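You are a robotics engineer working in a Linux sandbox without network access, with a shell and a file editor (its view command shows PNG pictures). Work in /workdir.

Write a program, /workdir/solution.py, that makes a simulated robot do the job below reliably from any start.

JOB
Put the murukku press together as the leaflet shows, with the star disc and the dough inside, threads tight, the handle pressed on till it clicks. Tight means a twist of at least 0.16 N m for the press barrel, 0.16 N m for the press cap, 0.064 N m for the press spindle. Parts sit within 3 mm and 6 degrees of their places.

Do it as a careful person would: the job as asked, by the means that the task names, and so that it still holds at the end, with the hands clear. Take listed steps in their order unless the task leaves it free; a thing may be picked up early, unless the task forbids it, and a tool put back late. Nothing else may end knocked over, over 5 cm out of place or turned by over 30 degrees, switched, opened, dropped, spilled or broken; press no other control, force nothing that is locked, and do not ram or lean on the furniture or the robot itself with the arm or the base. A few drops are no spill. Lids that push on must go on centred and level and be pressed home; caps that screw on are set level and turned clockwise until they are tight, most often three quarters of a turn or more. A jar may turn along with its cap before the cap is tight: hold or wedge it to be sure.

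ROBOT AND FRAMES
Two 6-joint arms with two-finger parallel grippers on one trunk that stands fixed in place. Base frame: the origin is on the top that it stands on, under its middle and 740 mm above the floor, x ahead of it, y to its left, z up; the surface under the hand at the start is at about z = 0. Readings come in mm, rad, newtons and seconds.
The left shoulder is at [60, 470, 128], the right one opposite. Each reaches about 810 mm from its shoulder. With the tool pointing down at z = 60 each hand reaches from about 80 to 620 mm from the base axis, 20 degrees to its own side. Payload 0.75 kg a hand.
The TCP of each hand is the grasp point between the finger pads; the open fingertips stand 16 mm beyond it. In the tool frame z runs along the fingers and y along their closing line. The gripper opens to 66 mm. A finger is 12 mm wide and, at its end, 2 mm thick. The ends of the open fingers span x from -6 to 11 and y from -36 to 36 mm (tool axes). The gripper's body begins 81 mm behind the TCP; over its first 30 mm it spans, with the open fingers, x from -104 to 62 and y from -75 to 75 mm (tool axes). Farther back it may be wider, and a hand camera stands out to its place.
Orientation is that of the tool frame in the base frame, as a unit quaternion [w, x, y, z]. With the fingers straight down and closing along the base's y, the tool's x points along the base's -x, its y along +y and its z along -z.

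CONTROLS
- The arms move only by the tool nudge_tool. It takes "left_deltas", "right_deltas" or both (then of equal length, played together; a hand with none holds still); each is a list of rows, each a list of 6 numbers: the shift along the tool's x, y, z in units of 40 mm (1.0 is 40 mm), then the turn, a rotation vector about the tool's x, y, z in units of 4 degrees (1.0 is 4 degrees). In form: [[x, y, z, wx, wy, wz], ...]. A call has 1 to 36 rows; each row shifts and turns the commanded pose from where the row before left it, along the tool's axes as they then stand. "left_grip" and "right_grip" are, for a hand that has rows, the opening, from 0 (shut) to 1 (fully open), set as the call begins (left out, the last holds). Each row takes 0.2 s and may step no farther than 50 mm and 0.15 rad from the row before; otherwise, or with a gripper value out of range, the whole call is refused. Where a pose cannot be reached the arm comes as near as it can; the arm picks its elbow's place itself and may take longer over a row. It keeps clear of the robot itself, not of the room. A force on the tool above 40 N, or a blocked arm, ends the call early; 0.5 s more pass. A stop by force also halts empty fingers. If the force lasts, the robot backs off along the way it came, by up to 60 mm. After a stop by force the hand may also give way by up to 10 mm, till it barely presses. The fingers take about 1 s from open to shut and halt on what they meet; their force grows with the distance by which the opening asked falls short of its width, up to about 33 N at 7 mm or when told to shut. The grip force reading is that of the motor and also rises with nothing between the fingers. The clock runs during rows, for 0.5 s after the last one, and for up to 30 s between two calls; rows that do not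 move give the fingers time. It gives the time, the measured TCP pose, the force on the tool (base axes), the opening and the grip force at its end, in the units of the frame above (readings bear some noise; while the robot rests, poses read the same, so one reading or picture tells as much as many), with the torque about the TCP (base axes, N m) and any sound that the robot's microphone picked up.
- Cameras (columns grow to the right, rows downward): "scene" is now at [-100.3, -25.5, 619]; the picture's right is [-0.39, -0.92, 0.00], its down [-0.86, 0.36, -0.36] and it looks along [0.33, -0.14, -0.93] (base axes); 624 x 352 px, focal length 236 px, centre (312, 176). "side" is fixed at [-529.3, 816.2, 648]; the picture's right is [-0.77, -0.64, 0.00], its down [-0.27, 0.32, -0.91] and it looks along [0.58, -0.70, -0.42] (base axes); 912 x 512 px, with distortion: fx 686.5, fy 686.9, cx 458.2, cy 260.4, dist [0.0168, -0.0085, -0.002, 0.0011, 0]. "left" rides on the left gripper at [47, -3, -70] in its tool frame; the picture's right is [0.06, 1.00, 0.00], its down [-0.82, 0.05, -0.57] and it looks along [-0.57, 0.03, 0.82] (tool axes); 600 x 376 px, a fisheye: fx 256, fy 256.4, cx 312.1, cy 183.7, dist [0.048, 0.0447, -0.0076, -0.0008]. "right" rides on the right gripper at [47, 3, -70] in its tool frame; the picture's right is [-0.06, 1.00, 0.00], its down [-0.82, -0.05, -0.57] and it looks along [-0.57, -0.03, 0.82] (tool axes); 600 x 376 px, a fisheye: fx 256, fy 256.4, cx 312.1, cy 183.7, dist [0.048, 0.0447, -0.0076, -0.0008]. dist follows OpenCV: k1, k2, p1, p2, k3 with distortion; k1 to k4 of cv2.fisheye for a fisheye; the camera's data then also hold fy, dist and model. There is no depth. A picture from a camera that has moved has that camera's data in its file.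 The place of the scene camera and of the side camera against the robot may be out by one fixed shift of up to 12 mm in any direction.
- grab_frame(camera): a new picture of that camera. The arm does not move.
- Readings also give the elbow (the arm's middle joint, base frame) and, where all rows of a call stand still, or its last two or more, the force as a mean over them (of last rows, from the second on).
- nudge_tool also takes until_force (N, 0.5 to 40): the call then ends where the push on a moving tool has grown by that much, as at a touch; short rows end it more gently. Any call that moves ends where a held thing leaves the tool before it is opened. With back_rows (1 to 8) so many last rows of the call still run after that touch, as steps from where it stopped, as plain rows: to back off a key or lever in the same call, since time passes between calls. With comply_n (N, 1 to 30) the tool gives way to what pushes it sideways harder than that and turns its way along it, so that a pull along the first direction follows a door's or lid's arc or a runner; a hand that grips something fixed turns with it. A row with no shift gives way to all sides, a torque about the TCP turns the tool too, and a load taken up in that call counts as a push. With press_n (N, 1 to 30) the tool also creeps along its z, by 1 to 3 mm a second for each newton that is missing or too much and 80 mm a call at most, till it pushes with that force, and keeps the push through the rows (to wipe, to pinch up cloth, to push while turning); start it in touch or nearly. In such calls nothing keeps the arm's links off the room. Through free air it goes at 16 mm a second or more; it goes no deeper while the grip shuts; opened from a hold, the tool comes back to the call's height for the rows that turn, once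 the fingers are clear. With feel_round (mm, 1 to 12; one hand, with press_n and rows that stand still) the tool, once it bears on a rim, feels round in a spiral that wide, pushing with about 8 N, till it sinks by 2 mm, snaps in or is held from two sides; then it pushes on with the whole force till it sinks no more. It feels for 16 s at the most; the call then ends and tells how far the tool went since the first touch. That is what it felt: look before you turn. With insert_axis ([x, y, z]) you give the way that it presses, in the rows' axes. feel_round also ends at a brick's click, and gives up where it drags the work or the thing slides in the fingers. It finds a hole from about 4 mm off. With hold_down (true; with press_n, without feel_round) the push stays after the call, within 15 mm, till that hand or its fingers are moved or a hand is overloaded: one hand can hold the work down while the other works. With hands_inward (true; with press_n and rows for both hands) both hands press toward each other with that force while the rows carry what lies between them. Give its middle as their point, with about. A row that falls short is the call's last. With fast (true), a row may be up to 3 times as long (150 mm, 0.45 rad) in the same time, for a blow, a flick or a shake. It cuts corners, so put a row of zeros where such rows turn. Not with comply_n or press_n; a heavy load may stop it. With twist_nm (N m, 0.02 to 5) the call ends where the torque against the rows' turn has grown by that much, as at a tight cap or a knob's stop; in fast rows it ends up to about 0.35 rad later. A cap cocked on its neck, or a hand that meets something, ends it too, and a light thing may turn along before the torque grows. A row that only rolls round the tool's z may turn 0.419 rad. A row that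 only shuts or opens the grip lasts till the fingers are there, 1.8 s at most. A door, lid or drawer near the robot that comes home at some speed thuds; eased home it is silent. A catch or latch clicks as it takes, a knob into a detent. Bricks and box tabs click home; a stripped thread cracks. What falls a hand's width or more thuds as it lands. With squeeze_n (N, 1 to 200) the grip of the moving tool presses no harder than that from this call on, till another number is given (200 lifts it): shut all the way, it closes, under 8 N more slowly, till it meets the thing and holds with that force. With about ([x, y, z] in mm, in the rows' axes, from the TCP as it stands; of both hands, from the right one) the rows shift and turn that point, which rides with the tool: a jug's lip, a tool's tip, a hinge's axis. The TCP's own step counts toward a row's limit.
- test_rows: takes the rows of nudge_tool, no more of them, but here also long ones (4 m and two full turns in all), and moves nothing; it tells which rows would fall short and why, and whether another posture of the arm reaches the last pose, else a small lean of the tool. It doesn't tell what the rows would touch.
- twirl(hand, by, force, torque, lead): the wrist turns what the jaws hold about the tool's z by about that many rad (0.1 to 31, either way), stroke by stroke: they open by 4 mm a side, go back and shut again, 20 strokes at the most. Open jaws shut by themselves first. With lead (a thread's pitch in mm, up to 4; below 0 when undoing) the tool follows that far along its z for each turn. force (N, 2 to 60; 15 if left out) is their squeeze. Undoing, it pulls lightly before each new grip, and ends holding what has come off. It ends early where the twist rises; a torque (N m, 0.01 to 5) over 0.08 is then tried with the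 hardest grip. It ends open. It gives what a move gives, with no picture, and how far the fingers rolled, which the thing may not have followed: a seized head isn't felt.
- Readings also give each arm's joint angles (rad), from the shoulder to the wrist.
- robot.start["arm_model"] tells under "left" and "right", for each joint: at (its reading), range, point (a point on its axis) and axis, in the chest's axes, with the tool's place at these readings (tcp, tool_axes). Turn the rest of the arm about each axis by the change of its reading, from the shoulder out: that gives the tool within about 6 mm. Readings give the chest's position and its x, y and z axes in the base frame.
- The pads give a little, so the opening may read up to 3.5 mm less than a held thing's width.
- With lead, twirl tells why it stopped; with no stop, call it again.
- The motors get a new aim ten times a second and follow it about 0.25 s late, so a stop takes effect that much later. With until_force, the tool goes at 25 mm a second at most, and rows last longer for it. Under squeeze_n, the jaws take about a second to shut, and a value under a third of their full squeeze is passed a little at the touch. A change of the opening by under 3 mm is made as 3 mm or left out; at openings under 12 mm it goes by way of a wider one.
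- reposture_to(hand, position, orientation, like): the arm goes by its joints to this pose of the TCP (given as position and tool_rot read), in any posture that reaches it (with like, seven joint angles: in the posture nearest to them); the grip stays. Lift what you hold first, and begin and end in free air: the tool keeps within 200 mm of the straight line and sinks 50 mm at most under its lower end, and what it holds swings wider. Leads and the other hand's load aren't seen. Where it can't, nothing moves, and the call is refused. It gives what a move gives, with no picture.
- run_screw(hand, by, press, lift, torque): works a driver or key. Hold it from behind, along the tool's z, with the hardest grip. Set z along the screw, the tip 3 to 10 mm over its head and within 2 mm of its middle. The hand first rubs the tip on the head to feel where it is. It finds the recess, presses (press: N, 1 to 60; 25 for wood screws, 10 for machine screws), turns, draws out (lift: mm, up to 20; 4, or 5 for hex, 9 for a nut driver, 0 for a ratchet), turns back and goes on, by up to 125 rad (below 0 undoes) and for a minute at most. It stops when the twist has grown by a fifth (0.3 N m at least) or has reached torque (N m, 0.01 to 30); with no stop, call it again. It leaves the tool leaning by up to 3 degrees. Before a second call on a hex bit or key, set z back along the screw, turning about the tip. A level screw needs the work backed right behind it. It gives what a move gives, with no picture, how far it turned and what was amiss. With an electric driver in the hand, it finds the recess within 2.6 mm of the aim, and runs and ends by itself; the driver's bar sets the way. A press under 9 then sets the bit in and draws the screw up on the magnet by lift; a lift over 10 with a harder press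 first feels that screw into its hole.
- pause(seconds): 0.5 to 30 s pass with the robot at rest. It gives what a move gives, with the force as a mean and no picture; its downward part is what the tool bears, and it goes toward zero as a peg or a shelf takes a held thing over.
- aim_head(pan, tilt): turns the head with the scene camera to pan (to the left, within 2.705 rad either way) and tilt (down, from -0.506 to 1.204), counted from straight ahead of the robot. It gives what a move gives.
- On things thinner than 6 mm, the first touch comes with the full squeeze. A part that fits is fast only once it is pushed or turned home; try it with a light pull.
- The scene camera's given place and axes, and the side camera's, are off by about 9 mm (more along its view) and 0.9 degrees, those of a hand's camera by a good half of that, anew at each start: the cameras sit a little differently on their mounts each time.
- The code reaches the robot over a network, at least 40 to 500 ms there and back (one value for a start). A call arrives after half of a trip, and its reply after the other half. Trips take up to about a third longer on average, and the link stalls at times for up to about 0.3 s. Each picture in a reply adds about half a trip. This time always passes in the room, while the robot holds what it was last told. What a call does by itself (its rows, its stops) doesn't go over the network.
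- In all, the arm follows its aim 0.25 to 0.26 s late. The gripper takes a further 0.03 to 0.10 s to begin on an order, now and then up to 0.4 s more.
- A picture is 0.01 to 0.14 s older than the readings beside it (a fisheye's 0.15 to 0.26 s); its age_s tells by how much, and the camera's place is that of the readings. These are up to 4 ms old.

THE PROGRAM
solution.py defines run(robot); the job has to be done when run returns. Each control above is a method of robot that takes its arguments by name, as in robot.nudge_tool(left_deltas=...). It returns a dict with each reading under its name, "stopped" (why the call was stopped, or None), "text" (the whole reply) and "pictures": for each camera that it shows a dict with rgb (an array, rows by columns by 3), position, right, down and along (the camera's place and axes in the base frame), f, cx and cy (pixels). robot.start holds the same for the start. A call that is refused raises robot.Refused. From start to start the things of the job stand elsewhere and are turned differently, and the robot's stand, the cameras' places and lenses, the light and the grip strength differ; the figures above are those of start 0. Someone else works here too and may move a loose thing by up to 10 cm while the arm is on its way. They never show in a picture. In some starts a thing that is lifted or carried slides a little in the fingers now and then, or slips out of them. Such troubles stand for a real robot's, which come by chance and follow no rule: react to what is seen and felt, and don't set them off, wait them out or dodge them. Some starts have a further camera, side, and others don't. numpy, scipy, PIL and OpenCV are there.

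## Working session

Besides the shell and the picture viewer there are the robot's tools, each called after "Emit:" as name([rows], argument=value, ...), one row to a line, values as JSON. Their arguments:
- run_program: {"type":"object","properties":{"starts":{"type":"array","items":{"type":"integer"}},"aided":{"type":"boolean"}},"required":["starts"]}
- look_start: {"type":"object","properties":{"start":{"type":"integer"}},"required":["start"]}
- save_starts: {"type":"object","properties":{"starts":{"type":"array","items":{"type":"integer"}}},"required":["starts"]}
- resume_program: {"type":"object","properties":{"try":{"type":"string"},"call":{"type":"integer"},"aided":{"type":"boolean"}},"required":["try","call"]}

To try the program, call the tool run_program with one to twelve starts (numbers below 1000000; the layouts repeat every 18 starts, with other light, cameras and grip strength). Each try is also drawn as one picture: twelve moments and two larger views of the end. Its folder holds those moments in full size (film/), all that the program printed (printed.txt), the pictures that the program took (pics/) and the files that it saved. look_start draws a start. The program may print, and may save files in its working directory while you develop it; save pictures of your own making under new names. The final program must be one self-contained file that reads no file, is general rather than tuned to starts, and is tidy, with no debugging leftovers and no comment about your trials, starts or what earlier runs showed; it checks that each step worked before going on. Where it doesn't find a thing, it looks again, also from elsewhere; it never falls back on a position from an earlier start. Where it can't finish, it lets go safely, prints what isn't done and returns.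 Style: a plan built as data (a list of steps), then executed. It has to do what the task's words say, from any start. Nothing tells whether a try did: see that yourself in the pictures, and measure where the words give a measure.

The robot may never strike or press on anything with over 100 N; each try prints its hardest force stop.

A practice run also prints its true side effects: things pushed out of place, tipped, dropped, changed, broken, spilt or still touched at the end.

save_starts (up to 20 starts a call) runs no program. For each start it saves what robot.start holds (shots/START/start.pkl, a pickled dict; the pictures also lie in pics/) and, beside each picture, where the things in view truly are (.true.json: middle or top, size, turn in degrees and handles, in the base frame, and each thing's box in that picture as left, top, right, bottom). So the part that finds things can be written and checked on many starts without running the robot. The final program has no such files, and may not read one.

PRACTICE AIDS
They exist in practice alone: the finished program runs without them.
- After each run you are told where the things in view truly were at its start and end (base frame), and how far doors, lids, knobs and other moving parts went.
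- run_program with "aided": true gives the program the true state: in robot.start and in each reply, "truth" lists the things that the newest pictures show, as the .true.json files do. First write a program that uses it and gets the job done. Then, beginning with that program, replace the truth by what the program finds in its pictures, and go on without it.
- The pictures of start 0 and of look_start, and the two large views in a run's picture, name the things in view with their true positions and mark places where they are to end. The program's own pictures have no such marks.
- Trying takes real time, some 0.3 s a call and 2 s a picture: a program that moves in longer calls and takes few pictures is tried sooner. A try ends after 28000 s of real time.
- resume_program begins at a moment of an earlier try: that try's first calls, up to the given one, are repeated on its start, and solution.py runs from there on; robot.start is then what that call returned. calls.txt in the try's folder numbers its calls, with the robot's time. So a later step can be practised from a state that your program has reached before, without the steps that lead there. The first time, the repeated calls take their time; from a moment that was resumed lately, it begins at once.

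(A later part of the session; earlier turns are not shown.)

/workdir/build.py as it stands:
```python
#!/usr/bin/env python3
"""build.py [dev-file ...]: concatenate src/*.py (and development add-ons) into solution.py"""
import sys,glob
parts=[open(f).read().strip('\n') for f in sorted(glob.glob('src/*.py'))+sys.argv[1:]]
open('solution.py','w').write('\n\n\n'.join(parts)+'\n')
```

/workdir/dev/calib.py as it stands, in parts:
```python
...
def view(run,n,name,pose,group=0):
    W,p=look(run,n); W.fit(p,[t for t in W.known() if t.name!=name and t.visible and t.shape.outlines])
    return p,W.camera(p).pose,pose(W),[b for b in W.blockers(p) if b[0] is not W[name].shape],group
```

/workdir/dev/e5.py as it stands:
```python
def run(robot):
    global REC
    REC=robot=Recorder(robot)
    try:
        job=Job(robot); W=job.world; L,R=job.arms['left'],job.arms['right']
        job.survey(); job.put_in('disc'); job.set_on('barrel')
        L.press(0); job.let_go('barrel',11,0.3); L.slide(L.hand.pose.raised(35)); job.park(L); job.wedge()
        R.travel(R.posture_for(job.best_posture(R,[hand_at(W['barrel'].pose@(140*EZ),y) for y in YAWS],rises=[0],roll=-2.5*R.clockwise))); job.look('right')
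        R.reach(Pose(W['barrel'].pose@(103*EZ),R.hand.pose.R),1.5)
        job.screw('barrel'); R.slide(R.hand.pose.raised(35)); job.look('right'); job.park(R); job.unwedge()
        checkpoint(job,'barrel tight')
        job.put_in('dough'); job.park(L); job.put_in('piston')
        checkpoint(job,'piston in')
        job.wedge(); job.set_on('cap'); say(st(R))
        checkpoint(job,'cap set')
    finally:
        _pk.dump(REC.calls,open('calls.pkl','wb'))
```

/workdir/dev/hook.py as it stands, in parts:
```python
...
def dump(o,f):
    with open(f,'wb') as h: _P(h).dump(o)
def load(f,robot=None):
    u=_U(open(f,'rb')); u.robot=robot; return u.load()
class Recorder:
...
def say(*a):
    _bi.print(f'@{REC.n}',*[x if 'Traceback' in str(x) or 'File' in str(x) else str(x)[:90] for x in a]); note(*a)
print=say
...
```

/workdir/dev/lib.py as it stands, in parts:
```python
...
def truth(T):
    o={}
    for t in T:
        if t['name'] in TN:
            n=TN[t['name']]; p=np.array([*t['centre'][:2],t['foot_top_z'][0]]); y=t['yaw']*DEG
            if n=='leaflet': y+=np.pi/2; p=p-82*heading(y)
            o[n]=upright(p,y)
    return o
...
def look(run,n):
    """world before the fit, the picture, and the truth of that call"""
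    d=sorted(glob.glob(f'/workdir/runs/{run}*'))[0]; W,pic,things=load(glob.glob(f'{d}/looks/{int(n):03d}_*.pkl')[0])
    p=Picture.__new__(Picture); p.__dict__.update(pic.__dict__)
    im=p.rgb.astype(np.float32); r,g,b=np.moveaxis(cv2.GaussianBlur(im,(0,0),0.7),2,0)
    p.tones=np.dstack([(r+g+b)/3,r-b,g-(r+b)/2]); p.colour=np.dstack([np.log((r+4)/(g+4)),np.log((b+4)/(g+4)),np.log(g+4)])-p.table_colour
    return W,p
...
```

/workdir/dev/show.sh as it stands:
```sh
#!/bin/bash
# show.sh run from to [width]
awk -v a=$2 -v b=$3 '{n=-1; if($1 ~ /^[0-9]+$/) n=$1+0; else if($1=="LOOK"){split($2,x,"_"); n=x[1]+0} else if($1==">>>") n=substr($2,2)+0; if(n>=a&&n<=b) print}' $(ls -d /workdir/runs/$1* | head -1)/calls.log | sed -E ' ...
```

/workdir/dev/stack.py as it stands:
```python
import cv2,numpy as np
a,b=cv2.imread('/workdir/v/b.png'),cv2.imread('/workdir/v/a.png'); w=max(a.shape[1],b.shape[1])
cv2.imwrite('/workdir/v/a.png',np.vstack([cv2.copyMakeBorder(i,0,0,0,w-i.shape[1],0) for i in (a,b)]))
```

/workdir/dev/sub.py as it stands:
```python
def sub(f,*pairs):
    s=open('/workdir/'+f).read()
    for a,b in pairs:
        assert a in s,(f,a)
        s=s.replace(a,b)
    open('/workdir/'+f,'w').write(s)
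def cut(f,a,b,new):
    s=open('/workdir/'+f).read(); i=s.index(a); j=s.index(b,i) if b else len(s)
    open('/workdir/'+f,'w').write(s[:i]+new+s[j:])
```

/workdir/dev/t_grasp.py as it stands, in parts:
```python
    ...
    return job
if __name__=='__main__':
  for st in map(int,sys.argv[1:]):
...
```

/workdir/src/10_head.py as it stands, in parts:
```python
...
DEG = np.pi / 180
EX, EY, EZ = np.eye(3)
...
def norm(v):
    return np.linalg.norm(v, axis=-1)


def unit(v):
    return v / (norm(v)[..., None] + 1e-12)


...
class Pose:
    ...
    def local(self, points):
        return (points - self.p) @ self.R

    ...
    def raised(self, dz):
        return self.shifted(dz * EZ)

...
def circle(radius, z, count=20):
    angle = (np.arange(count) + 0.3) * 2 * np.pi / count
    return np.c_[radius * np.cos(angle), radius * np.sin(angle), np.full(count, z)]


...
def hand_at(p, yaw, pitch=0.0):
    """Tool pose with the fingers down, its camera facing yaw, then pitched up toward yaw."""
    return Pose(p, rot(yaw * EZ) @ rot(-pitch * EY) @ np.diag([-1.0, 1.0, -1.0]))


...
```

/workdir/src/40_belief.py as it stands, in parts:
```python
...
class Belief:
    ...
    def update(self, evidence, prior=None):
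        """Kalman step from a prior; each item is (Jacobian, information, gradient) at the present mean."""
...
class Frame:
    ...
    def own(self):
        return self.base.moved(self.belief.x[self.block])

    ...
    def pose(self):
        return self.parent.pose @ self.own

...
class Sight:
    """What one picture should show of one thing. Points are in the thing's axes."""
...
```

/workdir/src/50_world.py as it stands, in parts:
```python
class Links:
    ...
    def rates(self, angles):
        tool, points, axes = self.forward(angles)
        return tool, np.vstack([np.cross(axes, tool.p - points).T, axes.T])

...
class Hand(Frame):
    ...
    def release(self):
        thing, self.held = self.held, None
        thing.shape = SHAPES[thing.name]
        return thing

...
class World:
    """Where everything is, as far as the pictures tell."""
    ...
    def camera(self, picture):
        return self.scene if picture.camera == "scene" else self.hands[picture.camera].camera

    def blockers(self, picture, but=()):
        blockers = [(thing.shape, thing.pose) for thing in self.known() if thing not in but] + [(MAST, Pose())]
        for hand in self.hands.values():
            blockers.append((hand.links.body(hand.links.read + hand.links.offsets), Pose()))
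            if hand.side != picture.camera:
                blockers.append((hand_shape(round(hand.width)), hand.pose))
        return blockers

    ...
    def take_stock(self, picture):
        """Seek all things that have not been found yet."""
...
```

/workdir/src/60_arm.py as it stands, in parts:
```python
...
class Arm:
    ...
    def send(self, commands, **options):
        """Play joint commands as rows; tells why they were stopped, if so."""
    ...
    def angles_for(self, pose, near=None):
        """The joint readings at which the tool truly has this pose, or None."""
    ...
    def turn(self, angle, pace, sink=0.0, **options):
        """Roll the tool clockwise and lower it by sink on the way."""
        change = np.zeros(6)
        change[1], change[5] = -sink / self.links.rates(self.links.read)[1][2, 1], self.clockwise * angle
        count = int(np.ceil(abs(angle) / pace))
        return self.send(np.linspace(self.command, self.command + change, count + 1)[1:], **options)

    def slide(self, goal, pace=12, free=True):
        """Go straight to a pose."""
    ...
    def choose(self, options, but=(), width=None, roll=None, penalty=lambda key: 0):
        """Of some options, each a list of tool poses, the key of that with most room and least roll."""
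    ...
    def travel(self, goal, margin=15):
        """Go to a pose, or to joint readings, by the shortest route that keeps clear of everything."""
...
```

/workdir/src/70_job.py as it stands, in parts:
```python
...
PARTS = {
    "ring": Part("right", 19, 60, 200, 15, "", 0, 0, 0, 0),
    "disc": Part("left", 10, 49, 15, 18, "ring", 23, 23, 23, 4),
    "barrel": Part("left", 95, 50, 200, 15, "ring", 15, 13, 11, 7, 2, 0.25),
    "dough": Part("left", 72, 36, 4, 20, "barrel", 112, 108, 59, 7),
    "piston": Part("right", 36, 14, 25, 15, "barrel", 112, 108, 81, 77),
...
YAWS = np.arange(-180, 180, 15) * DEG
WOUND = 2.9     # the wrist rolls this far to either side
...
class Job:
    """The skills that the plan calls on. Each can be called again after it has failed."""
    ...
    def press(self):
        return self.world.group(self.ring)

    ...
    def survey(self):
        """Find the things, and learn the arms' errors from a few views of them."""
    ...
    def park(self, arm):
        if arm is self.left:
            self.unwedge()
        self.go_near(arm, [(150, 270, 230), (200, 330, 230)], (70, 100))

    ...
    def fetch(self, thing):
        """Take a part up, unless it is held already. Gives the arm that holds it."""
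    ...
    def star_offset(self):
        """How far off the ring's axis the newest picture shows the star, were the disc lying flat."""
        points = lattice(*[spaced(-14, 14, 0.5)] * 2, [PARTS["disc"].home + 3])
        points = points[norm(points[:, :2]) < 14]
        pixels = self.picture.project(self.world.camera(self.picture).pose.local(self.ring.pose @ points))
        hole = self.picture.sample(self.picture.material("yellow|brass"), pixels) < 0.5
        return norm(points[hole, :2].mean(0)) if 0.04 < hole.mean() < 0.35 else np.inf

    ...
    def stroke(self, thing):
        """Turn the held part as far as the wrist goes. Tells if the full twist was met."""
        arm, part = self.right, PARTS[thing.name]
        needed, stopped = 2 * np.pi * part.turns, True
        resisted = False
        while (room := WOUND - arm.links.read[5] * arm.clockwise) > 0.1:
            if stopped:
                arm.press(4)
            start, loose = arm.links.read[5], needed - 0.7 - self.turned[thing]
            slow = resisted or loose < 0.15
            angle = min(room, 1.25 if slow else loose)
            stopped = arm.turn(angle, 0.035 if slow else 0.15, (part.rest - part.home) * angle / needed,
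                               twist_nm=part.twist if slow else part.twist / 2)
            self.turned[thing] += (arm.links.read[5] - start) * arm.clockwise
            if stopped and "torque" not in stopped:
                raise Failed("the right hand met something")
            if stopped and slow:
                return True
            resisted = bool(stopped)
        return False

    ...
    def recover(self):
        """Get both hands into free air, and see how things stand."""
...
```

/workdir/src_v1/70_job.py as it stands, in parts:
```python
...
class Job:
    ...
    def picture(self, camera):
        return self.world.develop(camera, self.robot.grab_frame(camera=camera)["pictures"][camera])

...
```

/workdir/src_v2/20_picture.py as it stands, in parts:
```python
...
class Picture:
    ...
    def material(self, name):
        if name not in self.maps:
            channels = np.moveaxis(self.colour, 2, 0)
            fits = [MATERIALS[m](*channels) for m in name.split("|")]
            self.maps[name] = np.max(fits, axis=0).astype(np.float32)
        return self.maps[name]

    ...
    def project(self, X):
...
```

View /workdir/v/a.png

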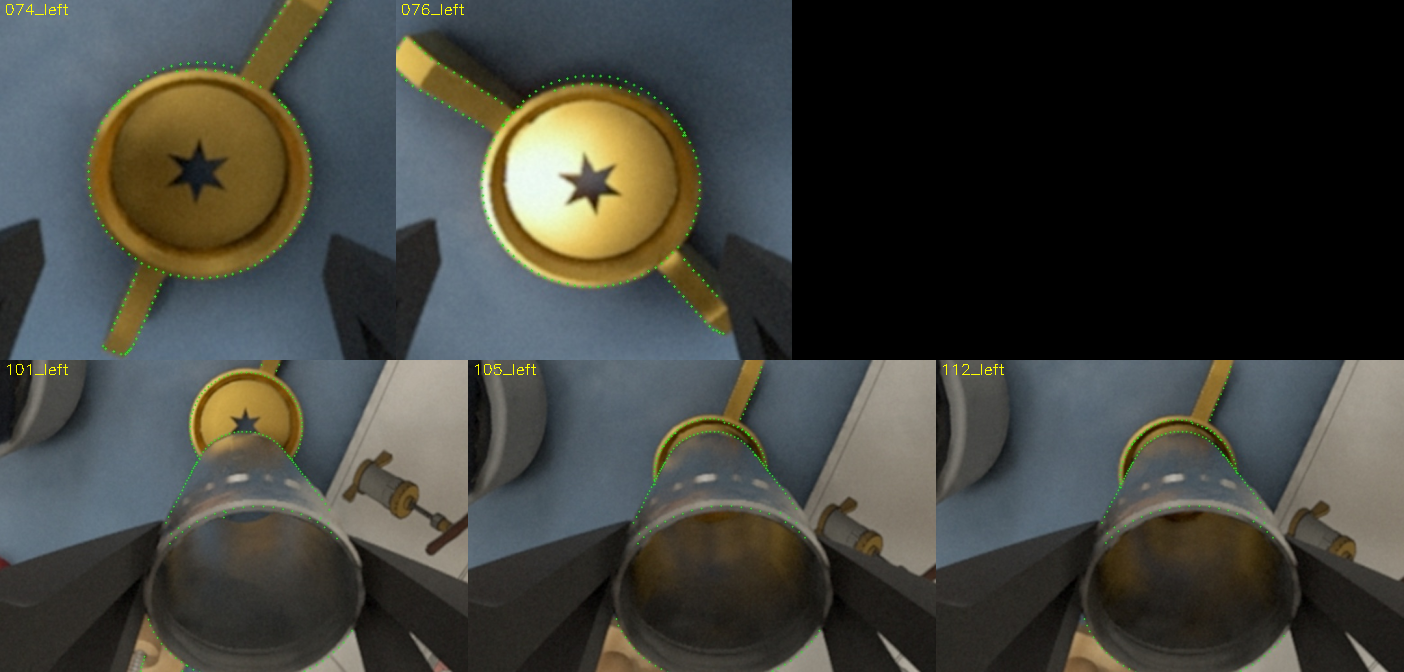

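```bash
cd /workdir && python3 - <<'E'
exec(open('/workdir/dev/lib.py').read())
C=pickle.load(open('runs/026_start7/calls.pkl','rb'))
W,p=look('026_start7',112); L=W.hands['left'].links
prev=None
for n,name,k,r in C:
    if 105<=n<=121 and name=='nudge_tool':
        q=np.array(r['left_joint angles'])[L.JOINTS]
        rows=np.array(k['left_deltas']); 
        tool,J=L.rates(q); 
        steps=np.c_[rows[:,:3]*40@tool.R.T,rows[:,3:]*4*DEG@tool.R.T]
        dq=np.linalg.solve(J,steps.T).T*1000
        if prev is not None: print(n,'moved',((q-prev)*1000).round(),'cmd',dq.sum(0).round(1),'cmd-before-last',dq[:-1].sum(0).round(1), r['left_position'])
        prev=q
print(q)
E
```

```text
107 moved [0. 2. 5. 0. 2. 0.] cmd [ 0.4  3.4  2.7  0.  -0.7  0. ] cmd-before-last [-0.  12.8  9.2 -0.  -0.8  0. ] [144.0, -2.3, 116.5]
108 moved [ 0.  0.  0.  2. -7.  0.] cmd [ 0.1 -1.7  0.7  0.  -2.3 -0. ] cmd-before-last [-0.  -0.  -0.   0.  -2.3 -0. ] [144.0, -3.9, 116.6]
109 moved [0. 0. 0. 0. 9. 0.] cmd [-0.1  0.  -0.3 -4.3  5.6 -0. ] cmd-before-last [-0.  -0.  -0.  -4.3  5.6 -0. ] [143.7, -2.3, 116.8]
110 moved [  0.   0.   0.  -4. -11.   0.] cmd [ 0.  -0.2 -0.4 -0.9 -5.4  0. ] cmd-before-last [ 0.  -0.  -0.  -0.9 -5.3  0. ] [144.8, -4.3, 116.7]
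111 moved [0. 0. 0. 0. 9. 0.] cmd [0.1 0.2 0.1 5.4 6.9 0. ] cmd-before-last [ 0.  -0.  -0.   5.4  6.9  0. ] [144.3, -2.6, 116.7]
113 moved [  0.   5.   0.   5. -10.   0.] cmd [ 0.3  3.4  0.   0.4 -6.6 -0. ] cmd-before-last [ 0.  12.8 -0.   0.4 -6.6 -0. ] [143.7, -4.4, 113.9]
114 moved [ 0.  0.  0. -3. 10.  0.] cmd [-0.1  0.7  0.7 -6.1  4.7 -0. ] cmd-before-last [-0.  -0.  -0.  -6.1  4.7 -0. ] [144.0, -2.4, 114.1]
115 moved [ 0.  0.  0. -4. -5.  0.] cmd [-0.1 -0.2 -0.3  0.  -6.3  0. ] cmd-before-last [-0.  -0.  -0.   0.  -6.3 -0. ] [144.9, -3.1, 114.3]
116 moved [ 0.  0.  0.  2. -7.  0.] cmd [ 0.2 -0.4  0.1  3.7 -0.7 -0. ] cmd-before-last [-0.  -0.  -0.   3.7 -0.7 -0. ] [144.7, -4.9, 114.2]
117 moved [0. 0. 0. 0. 9. 0.] cmd [ 0.1  0.3 -0.4  0.7  7.3  0. ] cmd-before-last [ 0.  -0.  -0.   0.7  7.3  0. ] [144.6, -2.9, 114.0]
118 moved [ 0.  0.  0.  2. -7.  0.] cmd [-0.4  0.2  0.3  1.5 -4.9 -0. ] cmd-before-last [-0.  -0.  -0.   1.5 -4.9 -0. ] [144.5, -4.3, 114.1]
119 moved [ 0.  0.  0.  0. 12.  0.] cmd [-0.  -0.2  0.  -0.   5.5  0. ] cmd-before-last [-0.  -0.  -0.  -0.   5.5  0. ] [144.1, -2.2, 114.1]
120 moved [ 0.  0.  0.  0. -5.  0.] cmd [ 0.   0.2 -0.4  0.  -7.1 -0. ] cmd-before-last [-0.  -0.  -0.   0.  -7.1 -0. ] [144.1, -3.2, 114.0]
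121 moved [  0.   0.   3.   2. -16.  -2.] cmd [ -6.7  14.1  19.3   2.1 -18.7  -6.1] cmd-before-last [ -6.5  13.4  17.4   1.8 -15.8  -5.8] [144.3, -5.1, 112.7]
[1.4 0.5 1.3 0.  1.4 0.1]
```

```bash
cd /workdir && python3 - <<'E'
exec(open('dev/sub.py').read())
sub('src/70_job.py',('self.picture.material("yellow|brass"), pixels) < 0.5','self.picture.material("yellow|brass|bright"), pixels) < 0.5'),
("""        needed, stopped = 2 * np.pi * part.turns, True
        resisted = False
        while (room := WOUND - arm.links.read[5] * arm.clockwise) > 0.1:
            if stopped:
                arm.press(4)
            start, loose = arm.links.read[5], needed - 0.7 - self.turned[thing]
""","""        needed, resisted = 2 * np.pi * part.turns, False
        while (room := WOUND - arm.links.read[5] * arm.clockwise) > 0.1:
            # This also slackens the wrist, for the twist is counted from the start of each turn.
            arm.press(4)
            start, loose = arm.links.read[5], needed - 0.45 - self.turned[thing]
"""))
E
cat > dev/d1.py <<'E'
def run(robot):
    """drop every part once, while it is carried toward the ring, and picture where it lands"""
    global REC
    REC=robot=Recorder(robot); job=Job(robot); W=job.world; out=[]
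    rng=np.random.default_rng(int(abs(robot.start['left_position'][0])*10))
    job.survey()
    for name in ('handle','spindle','piston','cap','dough','barrel','disc','ring'):
        t=W[name]
        try:
            arm=job.fetch(t); p=arm.hand.pose; part=PARTS[name]
            to=np.r_[job.ring.pose.p[:2] if name!='ring' else p.p[:2]+40,part.entry+22+part.grasp+(60 if name=='ring' else 0)]
            share=rng.uniform(0.05,0.55); mid=p.p+(to-p.p)*share; d=unit(to-p.p)
            if share>0.12: arm.travel(Pose(mid,p.R))
            q=arm.links.read; goal=arm.angles_for(Pose(mid+d*rng.uniform(5,40),p.R)); arm.hand.release(); h=t.pose.p[2]
            arm.send([arm.command+(goal-q)*s for s in (.3,.6,1,1)],**{arm.side+'_grip':1.0})
            last=t.pose.p; t.base=None; t.parent=W.belief; W.take_stock=lambda p:None
            arm.slide(arm.hand.pose.raised(30),free=False); job.park(arm); job.look('scene'); n0=REC.n; n,T=REC.truth[name]; c=np.array(T['centre']); ns=[n0]
            try:
                for z in (150,90):
                    poses=[hand_at((c[0],c[1],z+c[2]*(z<100)),y) for y in YAWS]; arm.travel(arm.choose({p:[p] for p in poses})); job.look(arm.side); ns.append(REC.n)
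            except Failed as e: pass
            n,T=REC.truth[name]; c=np.array(T['centre'])
            _bi.print(name,f"h{h:.0f} went {norm(c[:2]-last[:2]):.0f} z{c[2]:.0f} t{T['tilt']} {ns}",'' if n>=n0 else 'UNSEEN'); out.append((name,ns,T,last))
            arm.slide(arm.hand.pose.raised(50),free=False)
        except (Failed,robot.Refused) as e:
            say(name,e)
            with contextlib.suppress(Failed,robot.Refused): job.recover()
    _pk.dump(out,open('drops.pkl','wb'))
del World.take_stock.__doc__
E
sed -i '$d' dev/d1.py; sed -i 's/; W.take_stock=lambda p:None//; s/^    job.survey()$/    job.survey(); World.take_stock=lambda s,p:None/' dev/d1.py; ./build.py dev/hook.py dev/d1.py; python3 -c "import solution"; python3 -c "
import json,glob
print(json.load(open('shots/0/pics/000_scene.true.json'))['things'][4])"
```

```text
{'name': 'press barrel', 'centre': [179.0, 141.0, 53.0], 'size': [50.0, 50.0, 105.0], 'yaw': -104.0, 'tilt': 0, 'foot_top_z': [0.0, 105.0], 'box': [184, 175, 222, 207]}
```

Emit:
run_program(starts=[0,3,5,8,9,11], aided=true)

```text
start 0: the program ran to its end; ended at 374 s after 218 calls; force stops 0; side effects: none; picture: runs/027_start0/film.png
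truly, at the start (base frame, mm): press foot ring middle [119.0, -76.0, 12.0], turned -119.0 degrees; star disc middle [66.0, 207.0, 28.0], turned -91.0 degrees; roll of dough middle [239.0, 274.0, 40.0], turned -86.0 degrees; press piston middle [68.0, -217.0, 16.0], turned -105.0 degrees; press barrel middle [179.0, 141.0, 53.0], turned -104.0 degrees; press cap middle [6.0, -296.0, 13.0], turned -81.0 degrees; press spindle middle [261.0, -247.0, 63.0], turned -103.0 degrees; press handle middle [235.0, -359.0, 28.0], turned -103.0 degrees; murukku press leaflet middle [423.0, 54.0, 133.0], turned -90.0 degrees; steel saucer middle [239.0, 274.0, 6.0], turned -86.0 degrees; spindle holder middle [244.0, -320.0, 19.0], turned -103.0 degrees; fine-hole disc middle [68.0, 290.0, 28.0], turned -91.0 degrees; ribbon disc middle [65.0, 124.0, 28.0], turned -91.0 degrees; disc holder middle [66.0, 207.0, 13.0], turned -91.0 degrees
truly, at the end (base frame, mm): press foot ring middle [122.0, -73.0, 12.0], turned -118.0 degrees; star disc middle [84.0, 73.0, 10.0], turned -145.0 degrees; roll of dough middle [172.0, 74.0, 35.0], turned -61.0 degrees; press piston middle [83.0, -186.0, 16.0], turned -104.0 degrees; press barrel middle [207.0, 195.0, 32.0], turned -58.0 degrees; press cap middle [36.0, -238.0, 13.0], turned -83.0 degrees; press spindle middle [232.0, -201.0, 14.0], turned 58.0 degrees; press handle middle [234.0, -361.0, 28.0], turned -102.0 degrees; fine-hole disc middle [68.0, 290.0, 28.0], turned -91.0 degrees; ribbon disc middle [65.0, 124.0, 28.0], turned -91.0 degrees; steel saucer middle [239.0, 274.0, 7.0], turned -86.0 degrees; disc holder middle [66.0, 207.0, 13.0], turned -91.0 degrees; spindle holder middle [243.0, -323.0, 19.0], turned -103.0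 degrees; murukku press leaflet middle [423.0, 54.0, 133.0], turned -90.0 degrees
handle h70 went 35 z28 t0 [31, 33, 35] 
spindle h90 went 28 z14 t95 [55, 57, 59] 
piston h75 went 29 z16 t0 [82, 84, 86] 
cap h79 went 13 z13 t0 [107, 109, 111] 
dough h100 went 1 z35 t0 [137, 139, 141] 
barrel h54 went 90 z32 t82 [161, 163, 165] 
disc h68 went 6 z10 t22 [186, 188, 190] 
ring h56 went 20 z12 t0 [213, 215, 217]

start 3: the program ran to its end; ended at 406 s after 214 calls; force stops 0; side effects: mp star is still touched; picture: runs/027_start3/film.png
truly, at the start (base frame, mm): press foot ring middle [128.0, -50.0, 12.0], turned -119.0 degrees; star disc middle [-23.0, 195.0, 28.0], turned -93.0 degrees; roll of dough middle [250.0, 226.0, 40.0], turned -81.0 degrees; press piston middle [14.0, -170.0, 16.0], turned -53.0 degrees; press barrel middle [246.0, 67.0, 53.0], turned -115.0 degrees; press cap middle [65.0, -296.0, 13.0], turned -79.0 degrees; press spindle middle [203.0, -189.0, 63.0], turned -65.0 degrees; press handle middle [251.0, -293.0, 28.0], turned -65.0 degrees; steel saucer middle [250.0, 226.0, 6.0], turned -81.0 degrees; murukku press leaflet middle [461.0, -68.0, 133.0], turned -97.0 degrees; spindle holder middle [234.0, -257.0, 19.0], turned -65.0 degrees; ribbon disc middle [-28.0, 112.0, 28.0], turned -93.0 degrees
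truly, at the end (base frame, mm): press foot ring middle [134.0, -42.0, 12.0], turned -110.0 degrees; star disc middle [149.0, 270.0, 222.0], turned -58.0 degrees; roll of dough middle [185.0, 87.0, 35.0], turned -78.0 degrees; press piston middle [52.0, -122.0, 16.0], turned -57.0 degrees; press barrel middle [194.0, 17.0, 53.0], turned -118.0 degrees; press cap middle [67.0, -302.0, 13.0], turned -79.0 degrees; press spindle middle [193.0, -126.0, 13.0], turned -21.0 degrees; press handle middle [138.0, -265.0, 9.0], turned -54.0 degrees; ribbon disc middle [-28.0, 112.0, 28.0], turned -93.0 degrees; steel saucer middle [250.0, 226.0, 6.0], turned -81.0 degrees; fine-hole disc middle [-18.0, 278.0, 28.0], turned -93.0 degrees; spindle holder middle [234.0, -259.0, 19.0], turned -65.0 degrees; disc holder middle [-23.0, 195.0, 13.0], turned -93.0 degrees; murukku press leaflet middle [461.0, -68.0, 133.0], turned -97.0 degrees
handle h109 went 85 z9 t90 [31, 33, 35] 
spindle h94 went 25 z13 t94 [55, 57, 59] 
piston h89 went 22 z16 t0 [81, 83, 85] 
cap h58 went 58 z13 t0 [105, 107, 109] 
dough h100 went 29 z35 t0 [133, 135, 137] 
barrel h48 went 30 z53 t0 [161, 163, 165] 
@183 disc it found no way there; nothing moved
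ring h65 went 22 z12 t0 [208, 210, 212]

start 5: the program ran to its end; ended at 407 s after 210 calls; force stops 0; side effects: none; picture: runs/027_start5/film.png
truly, at the start (base frame, mm): press foot ring middle [183.0, -13.0, 12.0], turned -96.0 degrees; star disc middle [-18.0, 197.0, 28.0], turned -83.0 degrees; roll of dough middle [170.0, 299.0, 40.0], turned -117.0 degrees; press piston middle [76.0, -54.0, 16.0], turned -98.0 degrees; press barrel middle [221.0, 130.0, 53.0], turned -79.0 degrees; press cap middle [8.0, -241.0, 13.0], turned -62.0 degrees; press spindle middle [214.0, -138.0, 63.0], turned -89.0 degrees; press handle middle [216.0, -253.0, 28.0], turned -89.0 degrees; murukku press leaflet middle [432.0, -117.0, 133.0], turned -105.0 degrees; spindle holder middle [215.0, -213.0, 19.0], turned -89.0 degrees; steel saucer middle [170.0, 299.0, 6.0], turned -117.0 degrees; ribbon disc middle [-8.0, 114.0, 28.0], turned -83.0 degrees
truly, at the end (base frame, mm): press foot ring middle [159.0, -10.0, 12.0], turned -70.0 degrees; star disc middle [11.0, 153.0, 14.0], turned -84.0 degrees; roll of dough middle [96.0, 189.0, 19.0], turned -9.0 degrees; press piston middle [118.0, -40.0, 16.0], turned -102.0 degrees; press barrel middle [215.0, 206.0, 25.0], turned 35.0 degrees; press cap middle [58.0, -183.0, 13.0], turned -63.0 degrees; press spindle middle [216.0, -136.0, 63.0], turned -90.0 degrees; press handle middle [98.0, -233.0, 9.0], turned 27.0 degrees; steel saucer middle [170.0, 311.0, 6.0], turned -114.0 degrees; ribbon disc middle [-8.0, 114.0, 28.0], turned -83.0 degrees; spindle holder middle [215.0, -212.0, 19.0], turned -89.0 degrees; fine-hole disc middle [-27.0, 279.0, 28.0], turned -83.0 degrees; disc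 holder middle [-18.0, 197.0, 13.0], turned -83.0 degrees; murukku press leaflet middle [432.0, -117.0, 133.0], turned -105.0 degrees
handle h139 went 144 z9 t90 [31, 33, 35] 
@43 spindle the spindle cannot be made out
piston h95 went 19 z16 t0 [66, 68, 70] 
cap h78 went 7 z13 t0 [95, 97, 99] 
dough h78 went 76 z19 t90 [125, 127, 129] 
barrel h52 went 138 z25 t90 [151, 153, 155] 
disc h75 went 39 z14 t0 [178, 180, 182] 
ring h64 went 44 z12 t0 [205, 207, 209]

start 8: the program ran to its end; ended at 396 s after 221 calls; force stops 0; side effects: none; picture: runs/027_start8/film.png
truly, at the start (base frame, mm): press foot ring middle [114.0, -23.0, 12.0], turned -101.0 degrees; star disc middle [22.0, 217.0, 28.0], turned -117.0 degrees; roll of dough middle [225.0, 286.0, 40.0], turned -75.0 degrees; press piston middle [-17.0, -161.0, 16.0], turned -96.0 degrees; press barrel middle [229.0, 112.0, 53.0], turned -91.0 degrees; press cap middle [-8.0, -288.0, 13.0], turned -62.0 degrees; press spindle middle [259.0, -150.0, 63.0], turned -96.0 degrees; press handle middle [248.0, -265.0, 28.0], turned -96.0 degrees; murukku press leaflet middle [465.0, -6.0, 133.0], turned -102.0 degrees; spindle holder middle [252.0, -225.0, 19.0], turned -96.0 degrees; steel saucer middle [225.0, 286.0, 6.0], turned -75.0 degrees; fine-hole disc middle [59.0, 292.0, 28.0], turned -117.0 degrees; disc holder middle [22.0, 217.0, 13.0], turned -117.0 degrees; ribbon disc middle [-15.0, 143.0, 28.0], turned -117.0 degrees
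truly, at the end (base frame, mm): press foot ring middle [210.0, -16.0, 12.0], turned -93.0 degrees; star disc middle [66.0, 102.0, 23.0], turned -104.0 degrees; roll of dough middle [187.0, 215.0, 35.0], turned -85.0 degrees; press piston middle [-13.0, -66.0, 16.0], turned -101.0 degrees; press barrel middle [103.0, 96.0, 25.0], turned 33.0 degrees; press cap middle [21.0, -219.0, 13.0], turned -61.0 degrees; press spindle middle [126.0, -152.0, 9.0], turned -157.0 degrees; press handle middle [249.0, -264.0, 28.0], turned -96.0 degrees; fine-hole disc middle [59.0, 292.0, 28.0], turned -117.0 degrees; steel saucer middle [225.0, 286.0, 6.0], turned -75.0 degrees; spindle holder middle [253.0, -225.0, 19.0], turned -96.0 degrees; murukku press leaflet middle [465.0, -6.0, 133.0], turned -102.0 degrees; disc holder middle [22.0, 217.0, 13.0], turned -117.0 degrees; ribbon disc middle [-15.0, 143.0, 28.0], turned -117.0 degrees
handle h71 went 34 z28 t0 [30, 32, 34] 
spindle h106 went 165 z9 t84 [56, 58, 60] 
piston h82 went 58 z16 t0 [82, 84, 87] 
cap h79 went 20 z13 t0 [109, 111, 113] 
dough h84 went 31 z35 t0 [138, 140, 142] 
barrel h54 went 105 z25 t90 [162, 164, 166] 
disc h67 went 10 z23 t73 [189, 191, 193] 
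ring h72 went 69 z12 t180 [216, 218, 220]

start 9: the program ran to its end; ended at 377 s after 220 calls; force stops 0; side effects: none; picture: runs/027_start9/film.png
truly, at the start (base frame, mm): press foot ring middle [176.0, -45.0, 12.0], turned -98.0 degrees; star disc middle [68.0, 202.0, 28.0], turned -91.0 degrees; roll of dough middle [203.0, 308.0, 40.0], turned -87.0 degrees; press piston middle [-10.0, -218.0, 16.0], turned -92.0 degrees; press barrel middle [213.0, 99.0, 53.0], turned -108.0 degrees; press cap middle [39.0, -300.0, 13.0], turned -60.0 degrees; press spindle middle [211.0, -174.0, 63.0], turned -100.0 degrees; press handle middle [190.0, -287.0, 28.0], turned -100.0 degrees; murukku press leaflet middle [445.0, 36.0, 133.0], turned -79.0 degrees; spindle holder middle [197.0, -248.0, 19.0], turned -100.0 degrees; steel saucer middle [203.0, 308.0, 6.0], turned -87.0 degrees; ribbon disc middle [67.0, 119.0, 28.0], turned -91.0 degrees; disc holder middle [68.0, 202.0, 13.0], turned -91.0 degrees; fine-hole disc middle [69.0, 285.0, 28.0], turned -91.0 degrees
truly, at the end (base frame, mm): press foot ring middle [177.0, -37.0, 12.0], turned -103.0 degrees; star disc middle [88.0, 164.0, 14.0], turned -92.0 degrees; roll of dough middle [203.0, 310.0, 40.0], turned -86.0 degrees; press piston middle [73.0, -144.0, 16.0], turned -92.0 degrees; press barrel middle [224.0, 68.0, 25.0], turned -34.0 degrees; press cap middle [97.0, -215.0, 13.0], turned -62.0 degrees; press spindle middle [224.0, -111.0, 9.0], turned -85.0 degrees; press handle middle [190.0, -288.0, 28.0], turned -100.0 degrees; fine-hole disc middle [69.0, 285.0, 28.0], turned -91.0 degrees; ribbon disc middle [70.0, 126.0, 28.0], turned -91.0 degrees;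 steel saucer middle [203.0, 308.0, 6.0], turned -87.0 degrees; disc holder middle [68.0, 202.0, 13.0], turned -91.0 degrees; spindle holder middle [197.0, -248.0, 19.0], turned -100.0 degrees; murukku press leaflet middle [445.0, 36.0, 133.0], turned -79.0 degrees
handle h71 went 33 z28 t0 [35, 37, 39] 
spindle h109 went 36 z9 t84 [59, 61, 63] 
piston h94 went 22 z16 t0 [85, 87, 89] 
cap h88 went 35 z13 t0 [111, 113, 115] 
dough h64 went 61 z40 t0 [138, 140, 142] 
barrel h48 went 73 z25 t90 [162, 164, 166] 
disc h79 went 35 z14 t0 [188, 190, 192] 
ring h61 went 20 z12 t0 [215, 217, 219]

start 11: the program ran to its end; ended at 370 s after 223 calls; force stops 0; side effects: none; picture: runs/027_start11/film.png
truly, at the start (base frame, mm): press foot ring middle [158.0, -60.0, 12.0], turned -87.0 degrees; star disc middle [30.0, 230.0, 28.0], turned -91.0 degrees; roll of dough middle [281.0, 225.0, 40.0], turned -61.0 degrees; press piston middle [16.0, -155.0, 16.0], turned -115.0 degrees; press barrel middle [209.0, 74.0, 53.0], turned -66.0 degrees; press cap middle [-8.0, -297.0, 13.0], turned -78.0 degrees; press spindle middle [206.0, -201.0, 63.0], turned -103.0 degrees; press handle middle [179.0, -313.0, 28.0], turned -103.0 degrees; murukku press leaflet middle [427.0, -145.0, 133.0], turned -87.0 degrees; steel saucer middle [281.0, 225.0, 6.0], turned -61.0 degrees; spindle holder middle [189.0, -274.0, 19.0], turned -103.0 degrees; ribbon disc middle [29.0, 147.0, 28.0], turned -91.0 degrees; disc holder middle [30.0, 230.0, 13.0], turned -91.0 degrees; fine-hole disc middle [32.0, 313.0, 28.0], turned -91.0 degrees
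truly, at the end (base frame, mm): press foot ring middle [163.0, -58.0, 12.0], turned -89.0 degrees; star disc middle [87.0, 171.0, 8.0], turned -86.0 degrees; roll of dough middle [179.0, 164.0, 19.0], turned 143.0 degrees; press piston middle [65.0, -127.0, 16.0], turned -122.0 degrees; press barrel middle [265.0, 2.0, 25.0], turned -154.0 degrees; press cap middle [99.0, -192.0, 22.0], turned -65.0 degrees; press spindle middle [164.0, -151.0, 9.0], turned -70.0 degrees; press handle middle [79.0, -228.0, 12.0], turned -100.0 degrees; fine-hole disc middle [32.0, 313.0, 28.0], turned -91.0 degrees; disc holder middle [30.0, 230.0, 13.0], turned -91.0 degrees; ribbon disc middle [46.0, 153.0, 24.0], turned -101.0 degrees; spindle holder middle [187.0, -278.0, 19.0], turned -103.0 degrees; steel saucer middle [281.0, 225.0, 6.0], turned -61.0 degrees; murukku press leaflet middle [427.0, -145.0, 133.0], turned -87.0 degrees
handle h125 went 95 z9 t90 [33, 35, 37] 
spindle h98 went 36 z9 t84 [57, 59, 61] 
piston h83 went 10 z16 t0 [84, 86, 88] 
cap h96 went 29 z22 t20 [110, 112, 114] 
dough h80 went 74 z19 t90 [137, 139, 141] 
barrel h51 went 48 z25 t90 [161, 163, 165] 
disc h77 went 24 z8 t16 [189, 191, 193] 
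ring h61 went 29 z12 t0 [218, 220, 222]
```

```bash
cd /workdir && cat > dev/drops.py <<'E'
exec(open('/workdir/dev/lib.py').read())
DROPS=[(d.split('/')[-2],*r) for d in sorted(glob.glob('/workdir/runs/*/drops.pkl')) for r in pickle.load(open(d,'rb'))]
def crop(W,p,c,mm=75,size=220):
    X=W.camera(p).pose.local(np.array(c,float)); u=p.project(X); r=mm*p.focal[0]/norm(X); s=size/2/r
    M=np.array([[s,0,size/2-s*u[0]],[0,s,size/2-s*u[1]]]); return cv2.warpAffine(p.rgb[...,::-1].copy(),M,(size,size),flags=cv2.INTER_CUBIC),M
def grid(ims,cols,f='/workdir/v/a.png'):
    ims=ims+[ims[0]*0]*(-len(ims)%cols); cv2.imwrite(f,np.vstack([np.hstack(ims[k:k+cols]) for k in range(0,len(ims),cols)]))
if __name__=='__main__':
    ims=[]
    for run,name,ns,T,last in DROPS:
        if name in sys.argv[1].split(',') and T['tilt']>3:
            for n in ns[:int(sys.argv[2])]:
                W,p=look(run,n); im,_=crop(W,p,T['centre']); cv2.putText(im,f"{run[9:]} {n} t{T['tilt']}",(3,12),0,.45,(0,255,255),1); ims.append(im)
    grid(ims,6)
E
python3 dev/drops.py barrel,spindle,dough,handle 2
```

```text
(no output)
```

View /workdir/v/a.png

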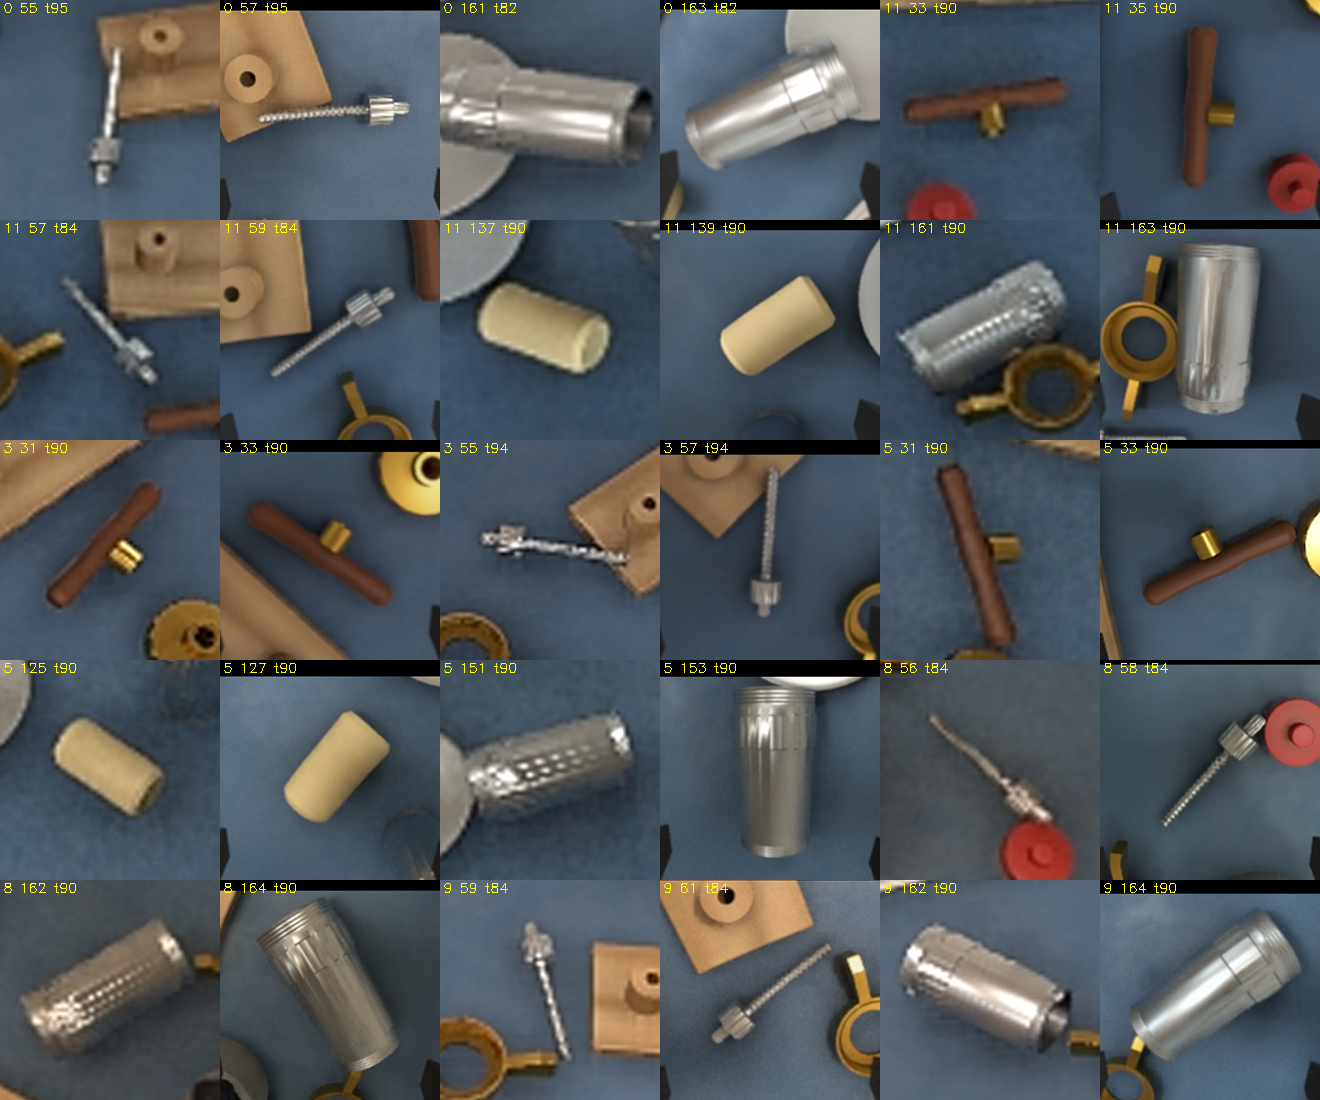

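```bash
cd /workdir && python3 - <<'E'
__name__='x'
exec(open('/workdir/dev/drops.py').read())
ims=[]
for run,name,ns,T,last in DROPS:
    if name=='barrel' and T['tilt']>3 and len(ims)<4:
        W,p=look(run,ns[-1]); ims.append(crop(W,p,T['centre'],85,330)[0])
grid(ims,4,'/workdir/v/b.png')
E
python3 dev/drops.py disc,cap,ring 3; python3 dev/stack.py; dev/show.sh 027_start5 36 44 200; dev/show.sh 027_start3 180 184 330; grep -A1 "^183" runs/027_start3/calls.log | tail -1
```

```text
36 {right: 8} t=82.5 p=[97.7,-223.2,146.5] f=[0.1,0.5,-1.3] w=65.7 g=0.0 
  L037_scene d=0.2/0.0 ring:0.98[0.6,0.9,0.2] cap:0.85[-0.6,2.0,-0.4] barr:0.67[1.9,0.9,-0.6] pist:0.79[0.6,1.4,-0.8] disc:1.00[1.6,1.3,-0.2] doug:0.93[2.4,0.3,-0.2] spin:0.72[-2.5,-0.8,-0.2]
38 {right: 1, right_grip: 0.73, sq: 200} t=85.5 p=[97.7,-222.8,147.1] f=[-0.2,-0.4,-2.0] w=47.7 g=0.2 
39 {right: 2} t=86.8 p=[97.7,-222.8,147.1] f=[-0.3,0.8,-1.0] w=47.7 g=0.1 
40 {right: 12} t=90.0 p=[212.4,-129.2,140.8] f=[-0.5,-1.9,0.0] w=47.7 g=0.0 
  L041_right d=0.4/0.0 barr:0.84[1.9,1.0,-0.6] pist:0.98[0.7,1.4,-0.8] ring:0.85[0.7,0.9,0.2] doug:0.96[2.4,0.4,-0.2] MISS spin(m1.44,c0.8,f0.35)
42 {right: 7} t=93.3 p=[213.3,-127.5,122.4] f=[-1.0,-2.8,-0.7] w=47.7 g=0.2 
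  L043_right d=0.3/0.0 barr:0.89[1.9,1.0,-0.6] pist:0.98[0.6,1.4,-0.8] ring:0.88[0.7,0.9,0.3] doug:0.96[2.4,0.4,-0.2] MISS spin(m1.38,c0.8,f0.27)
>>> @43 spindle the spindle cannot be made out
44 {right: 4} t=96.0 p=[214.2,-126.4,139.9] f=[0.1,2.0,-0.8] w=47.7 g=0.1 
180 {left: 2} t=341.3 p=[-14.4,200.2,38.3] f=[0.5,0.0,-0.7] w=46.9 g=12.8 
181 {left: 14} t=344.8 p=[-12.9,201.7,96.3] f=[-0.5,-0.6,-1.2] w=46.9 g=12.5 
  L182_left d=0.2/0.0 disc:0.87[1.8,-1.4,0.2]
>>> @182 fetch disc est[142.  252.4  82.9] t0.5 y-61 turned=0.00 | disc@182 [-23, 196] yaw-93 z83 t0 ring@182 [128, -50] yaw-119 z0 t0
183 {left: 22} t=350.9 p=[39.5,114.9,85.2] f=[0.0,-0.8,0.1] w=46.9 g=12.6 left hand out of reach, approached as far as the arm can: row 22 (row 22: the arm would meet the robot's body; short by 5.0 mm and 0.017 rad)
>>> @183 disc it found no way there; nothing moved
184 {left: 4} t=352.7 p=[41.2,117.3,100.8] f=[-0.5,-0.1,-3.1] w=46.9 g=12.7 
REFUSED reposture_to it found no way there; nothing moved
```

View /workdir/v/a.png

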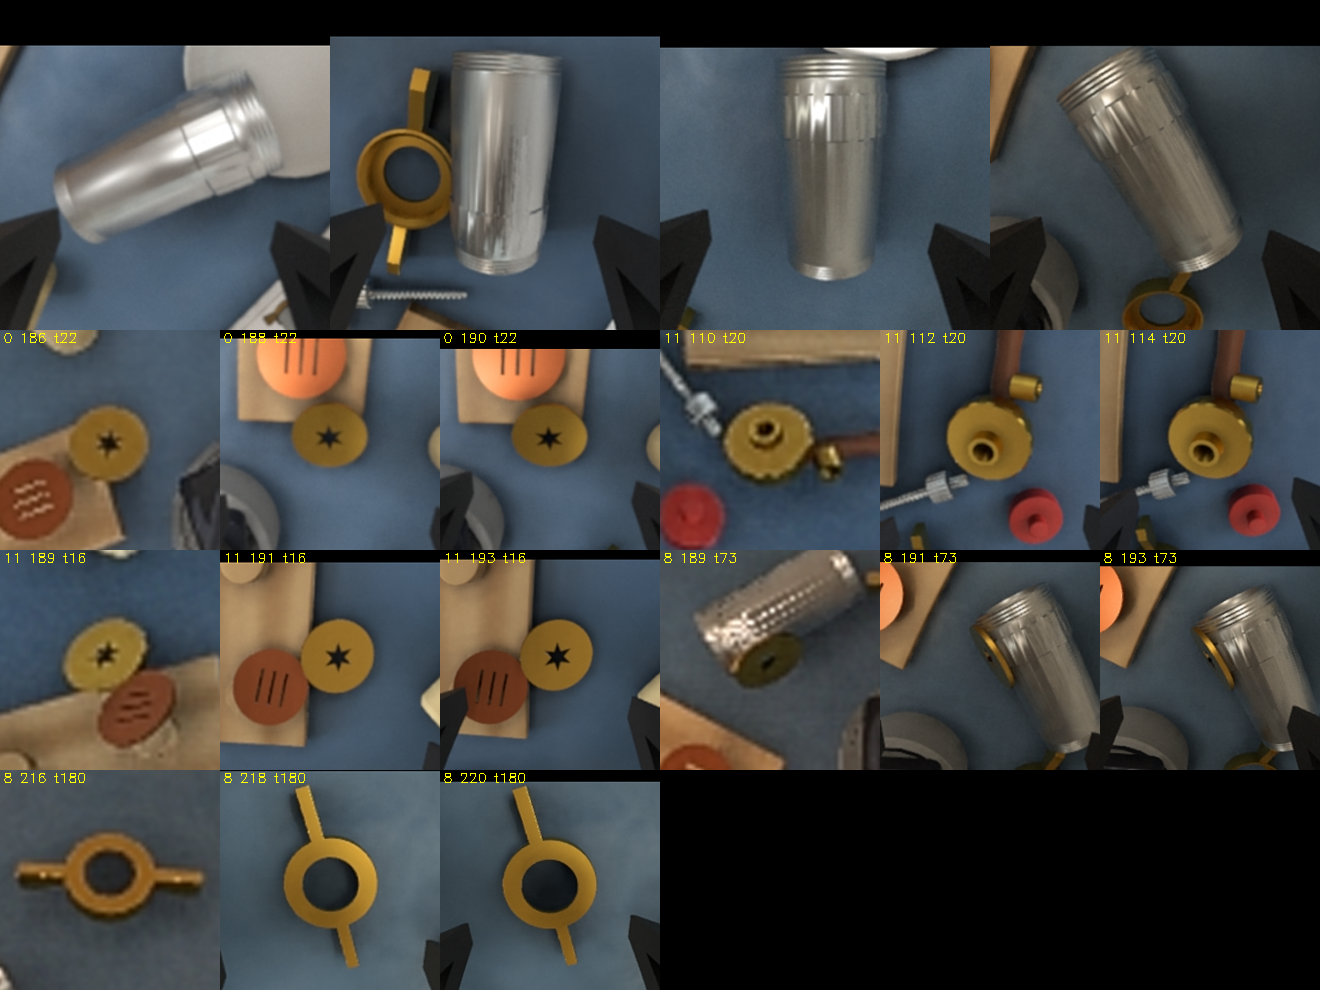

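```bash
cd /workdir && python3 - <<'E'
__name__='x'
exec(open('/workdir/dev/drops.py').read())
ims=[]
for n in (236,241,243,245):
    W,p=look('026_start1',n); ims.append(crop(W,p,(83,-121,20),42,330)[0])
for n in (41,43):
    W,p=look('027_start5',n); t=W['spindle']; im,M=crop(W,p,t.pose@(80*EZ),42,330); ims.append(im.copy())
    W.update(p,[t]); s=Sight(t,p,W.camera(p),W.blockers(p))
    for u in p.project(s.view@s.X): cv2.circle(im,tuple(np.round(M@np.r_[u,1]).astype(int)),1,(0,255,0),-1)
    ims.append(im); print(t.own.p,t.pose.p,np.sqrt(np.diag(W.belief.P)[t.block]))
grid(ims,4)
E
grep -h "fetch spindle" runs/02[5-7]*/calls.log | wc -l; grep -h "MISS spin" runs/02[5-7]*/calls.log | grep right | sed -E 's/.*(LOOK [0-9a-z_]+).*(spin\([^)]*\)!?).*/\2/' | tr '\n' ' '
```

```text
[-75.   -0.4  11.7] [ 213.5 -136.7   12.3] [4.  4.  0.3 0.  0.  0. ]
[-75.   -0.4  11.7] [ 213.5 -136.7   12.3] [4.2 4.1 0.3 0.  0.  0. ]
12
spin(m1.26,c0.3) spin(m1.15,c0.3) spin(m0.77,c0.8)! spin(m1.44,c0.8,f0.31) spin(m1.41,c0.8,f0.31) spin(m1.41,c0.8,f0.31) spin(m1.44,c0.8,f0.35) spin(m1.38,c0.8,f0.27) 
```

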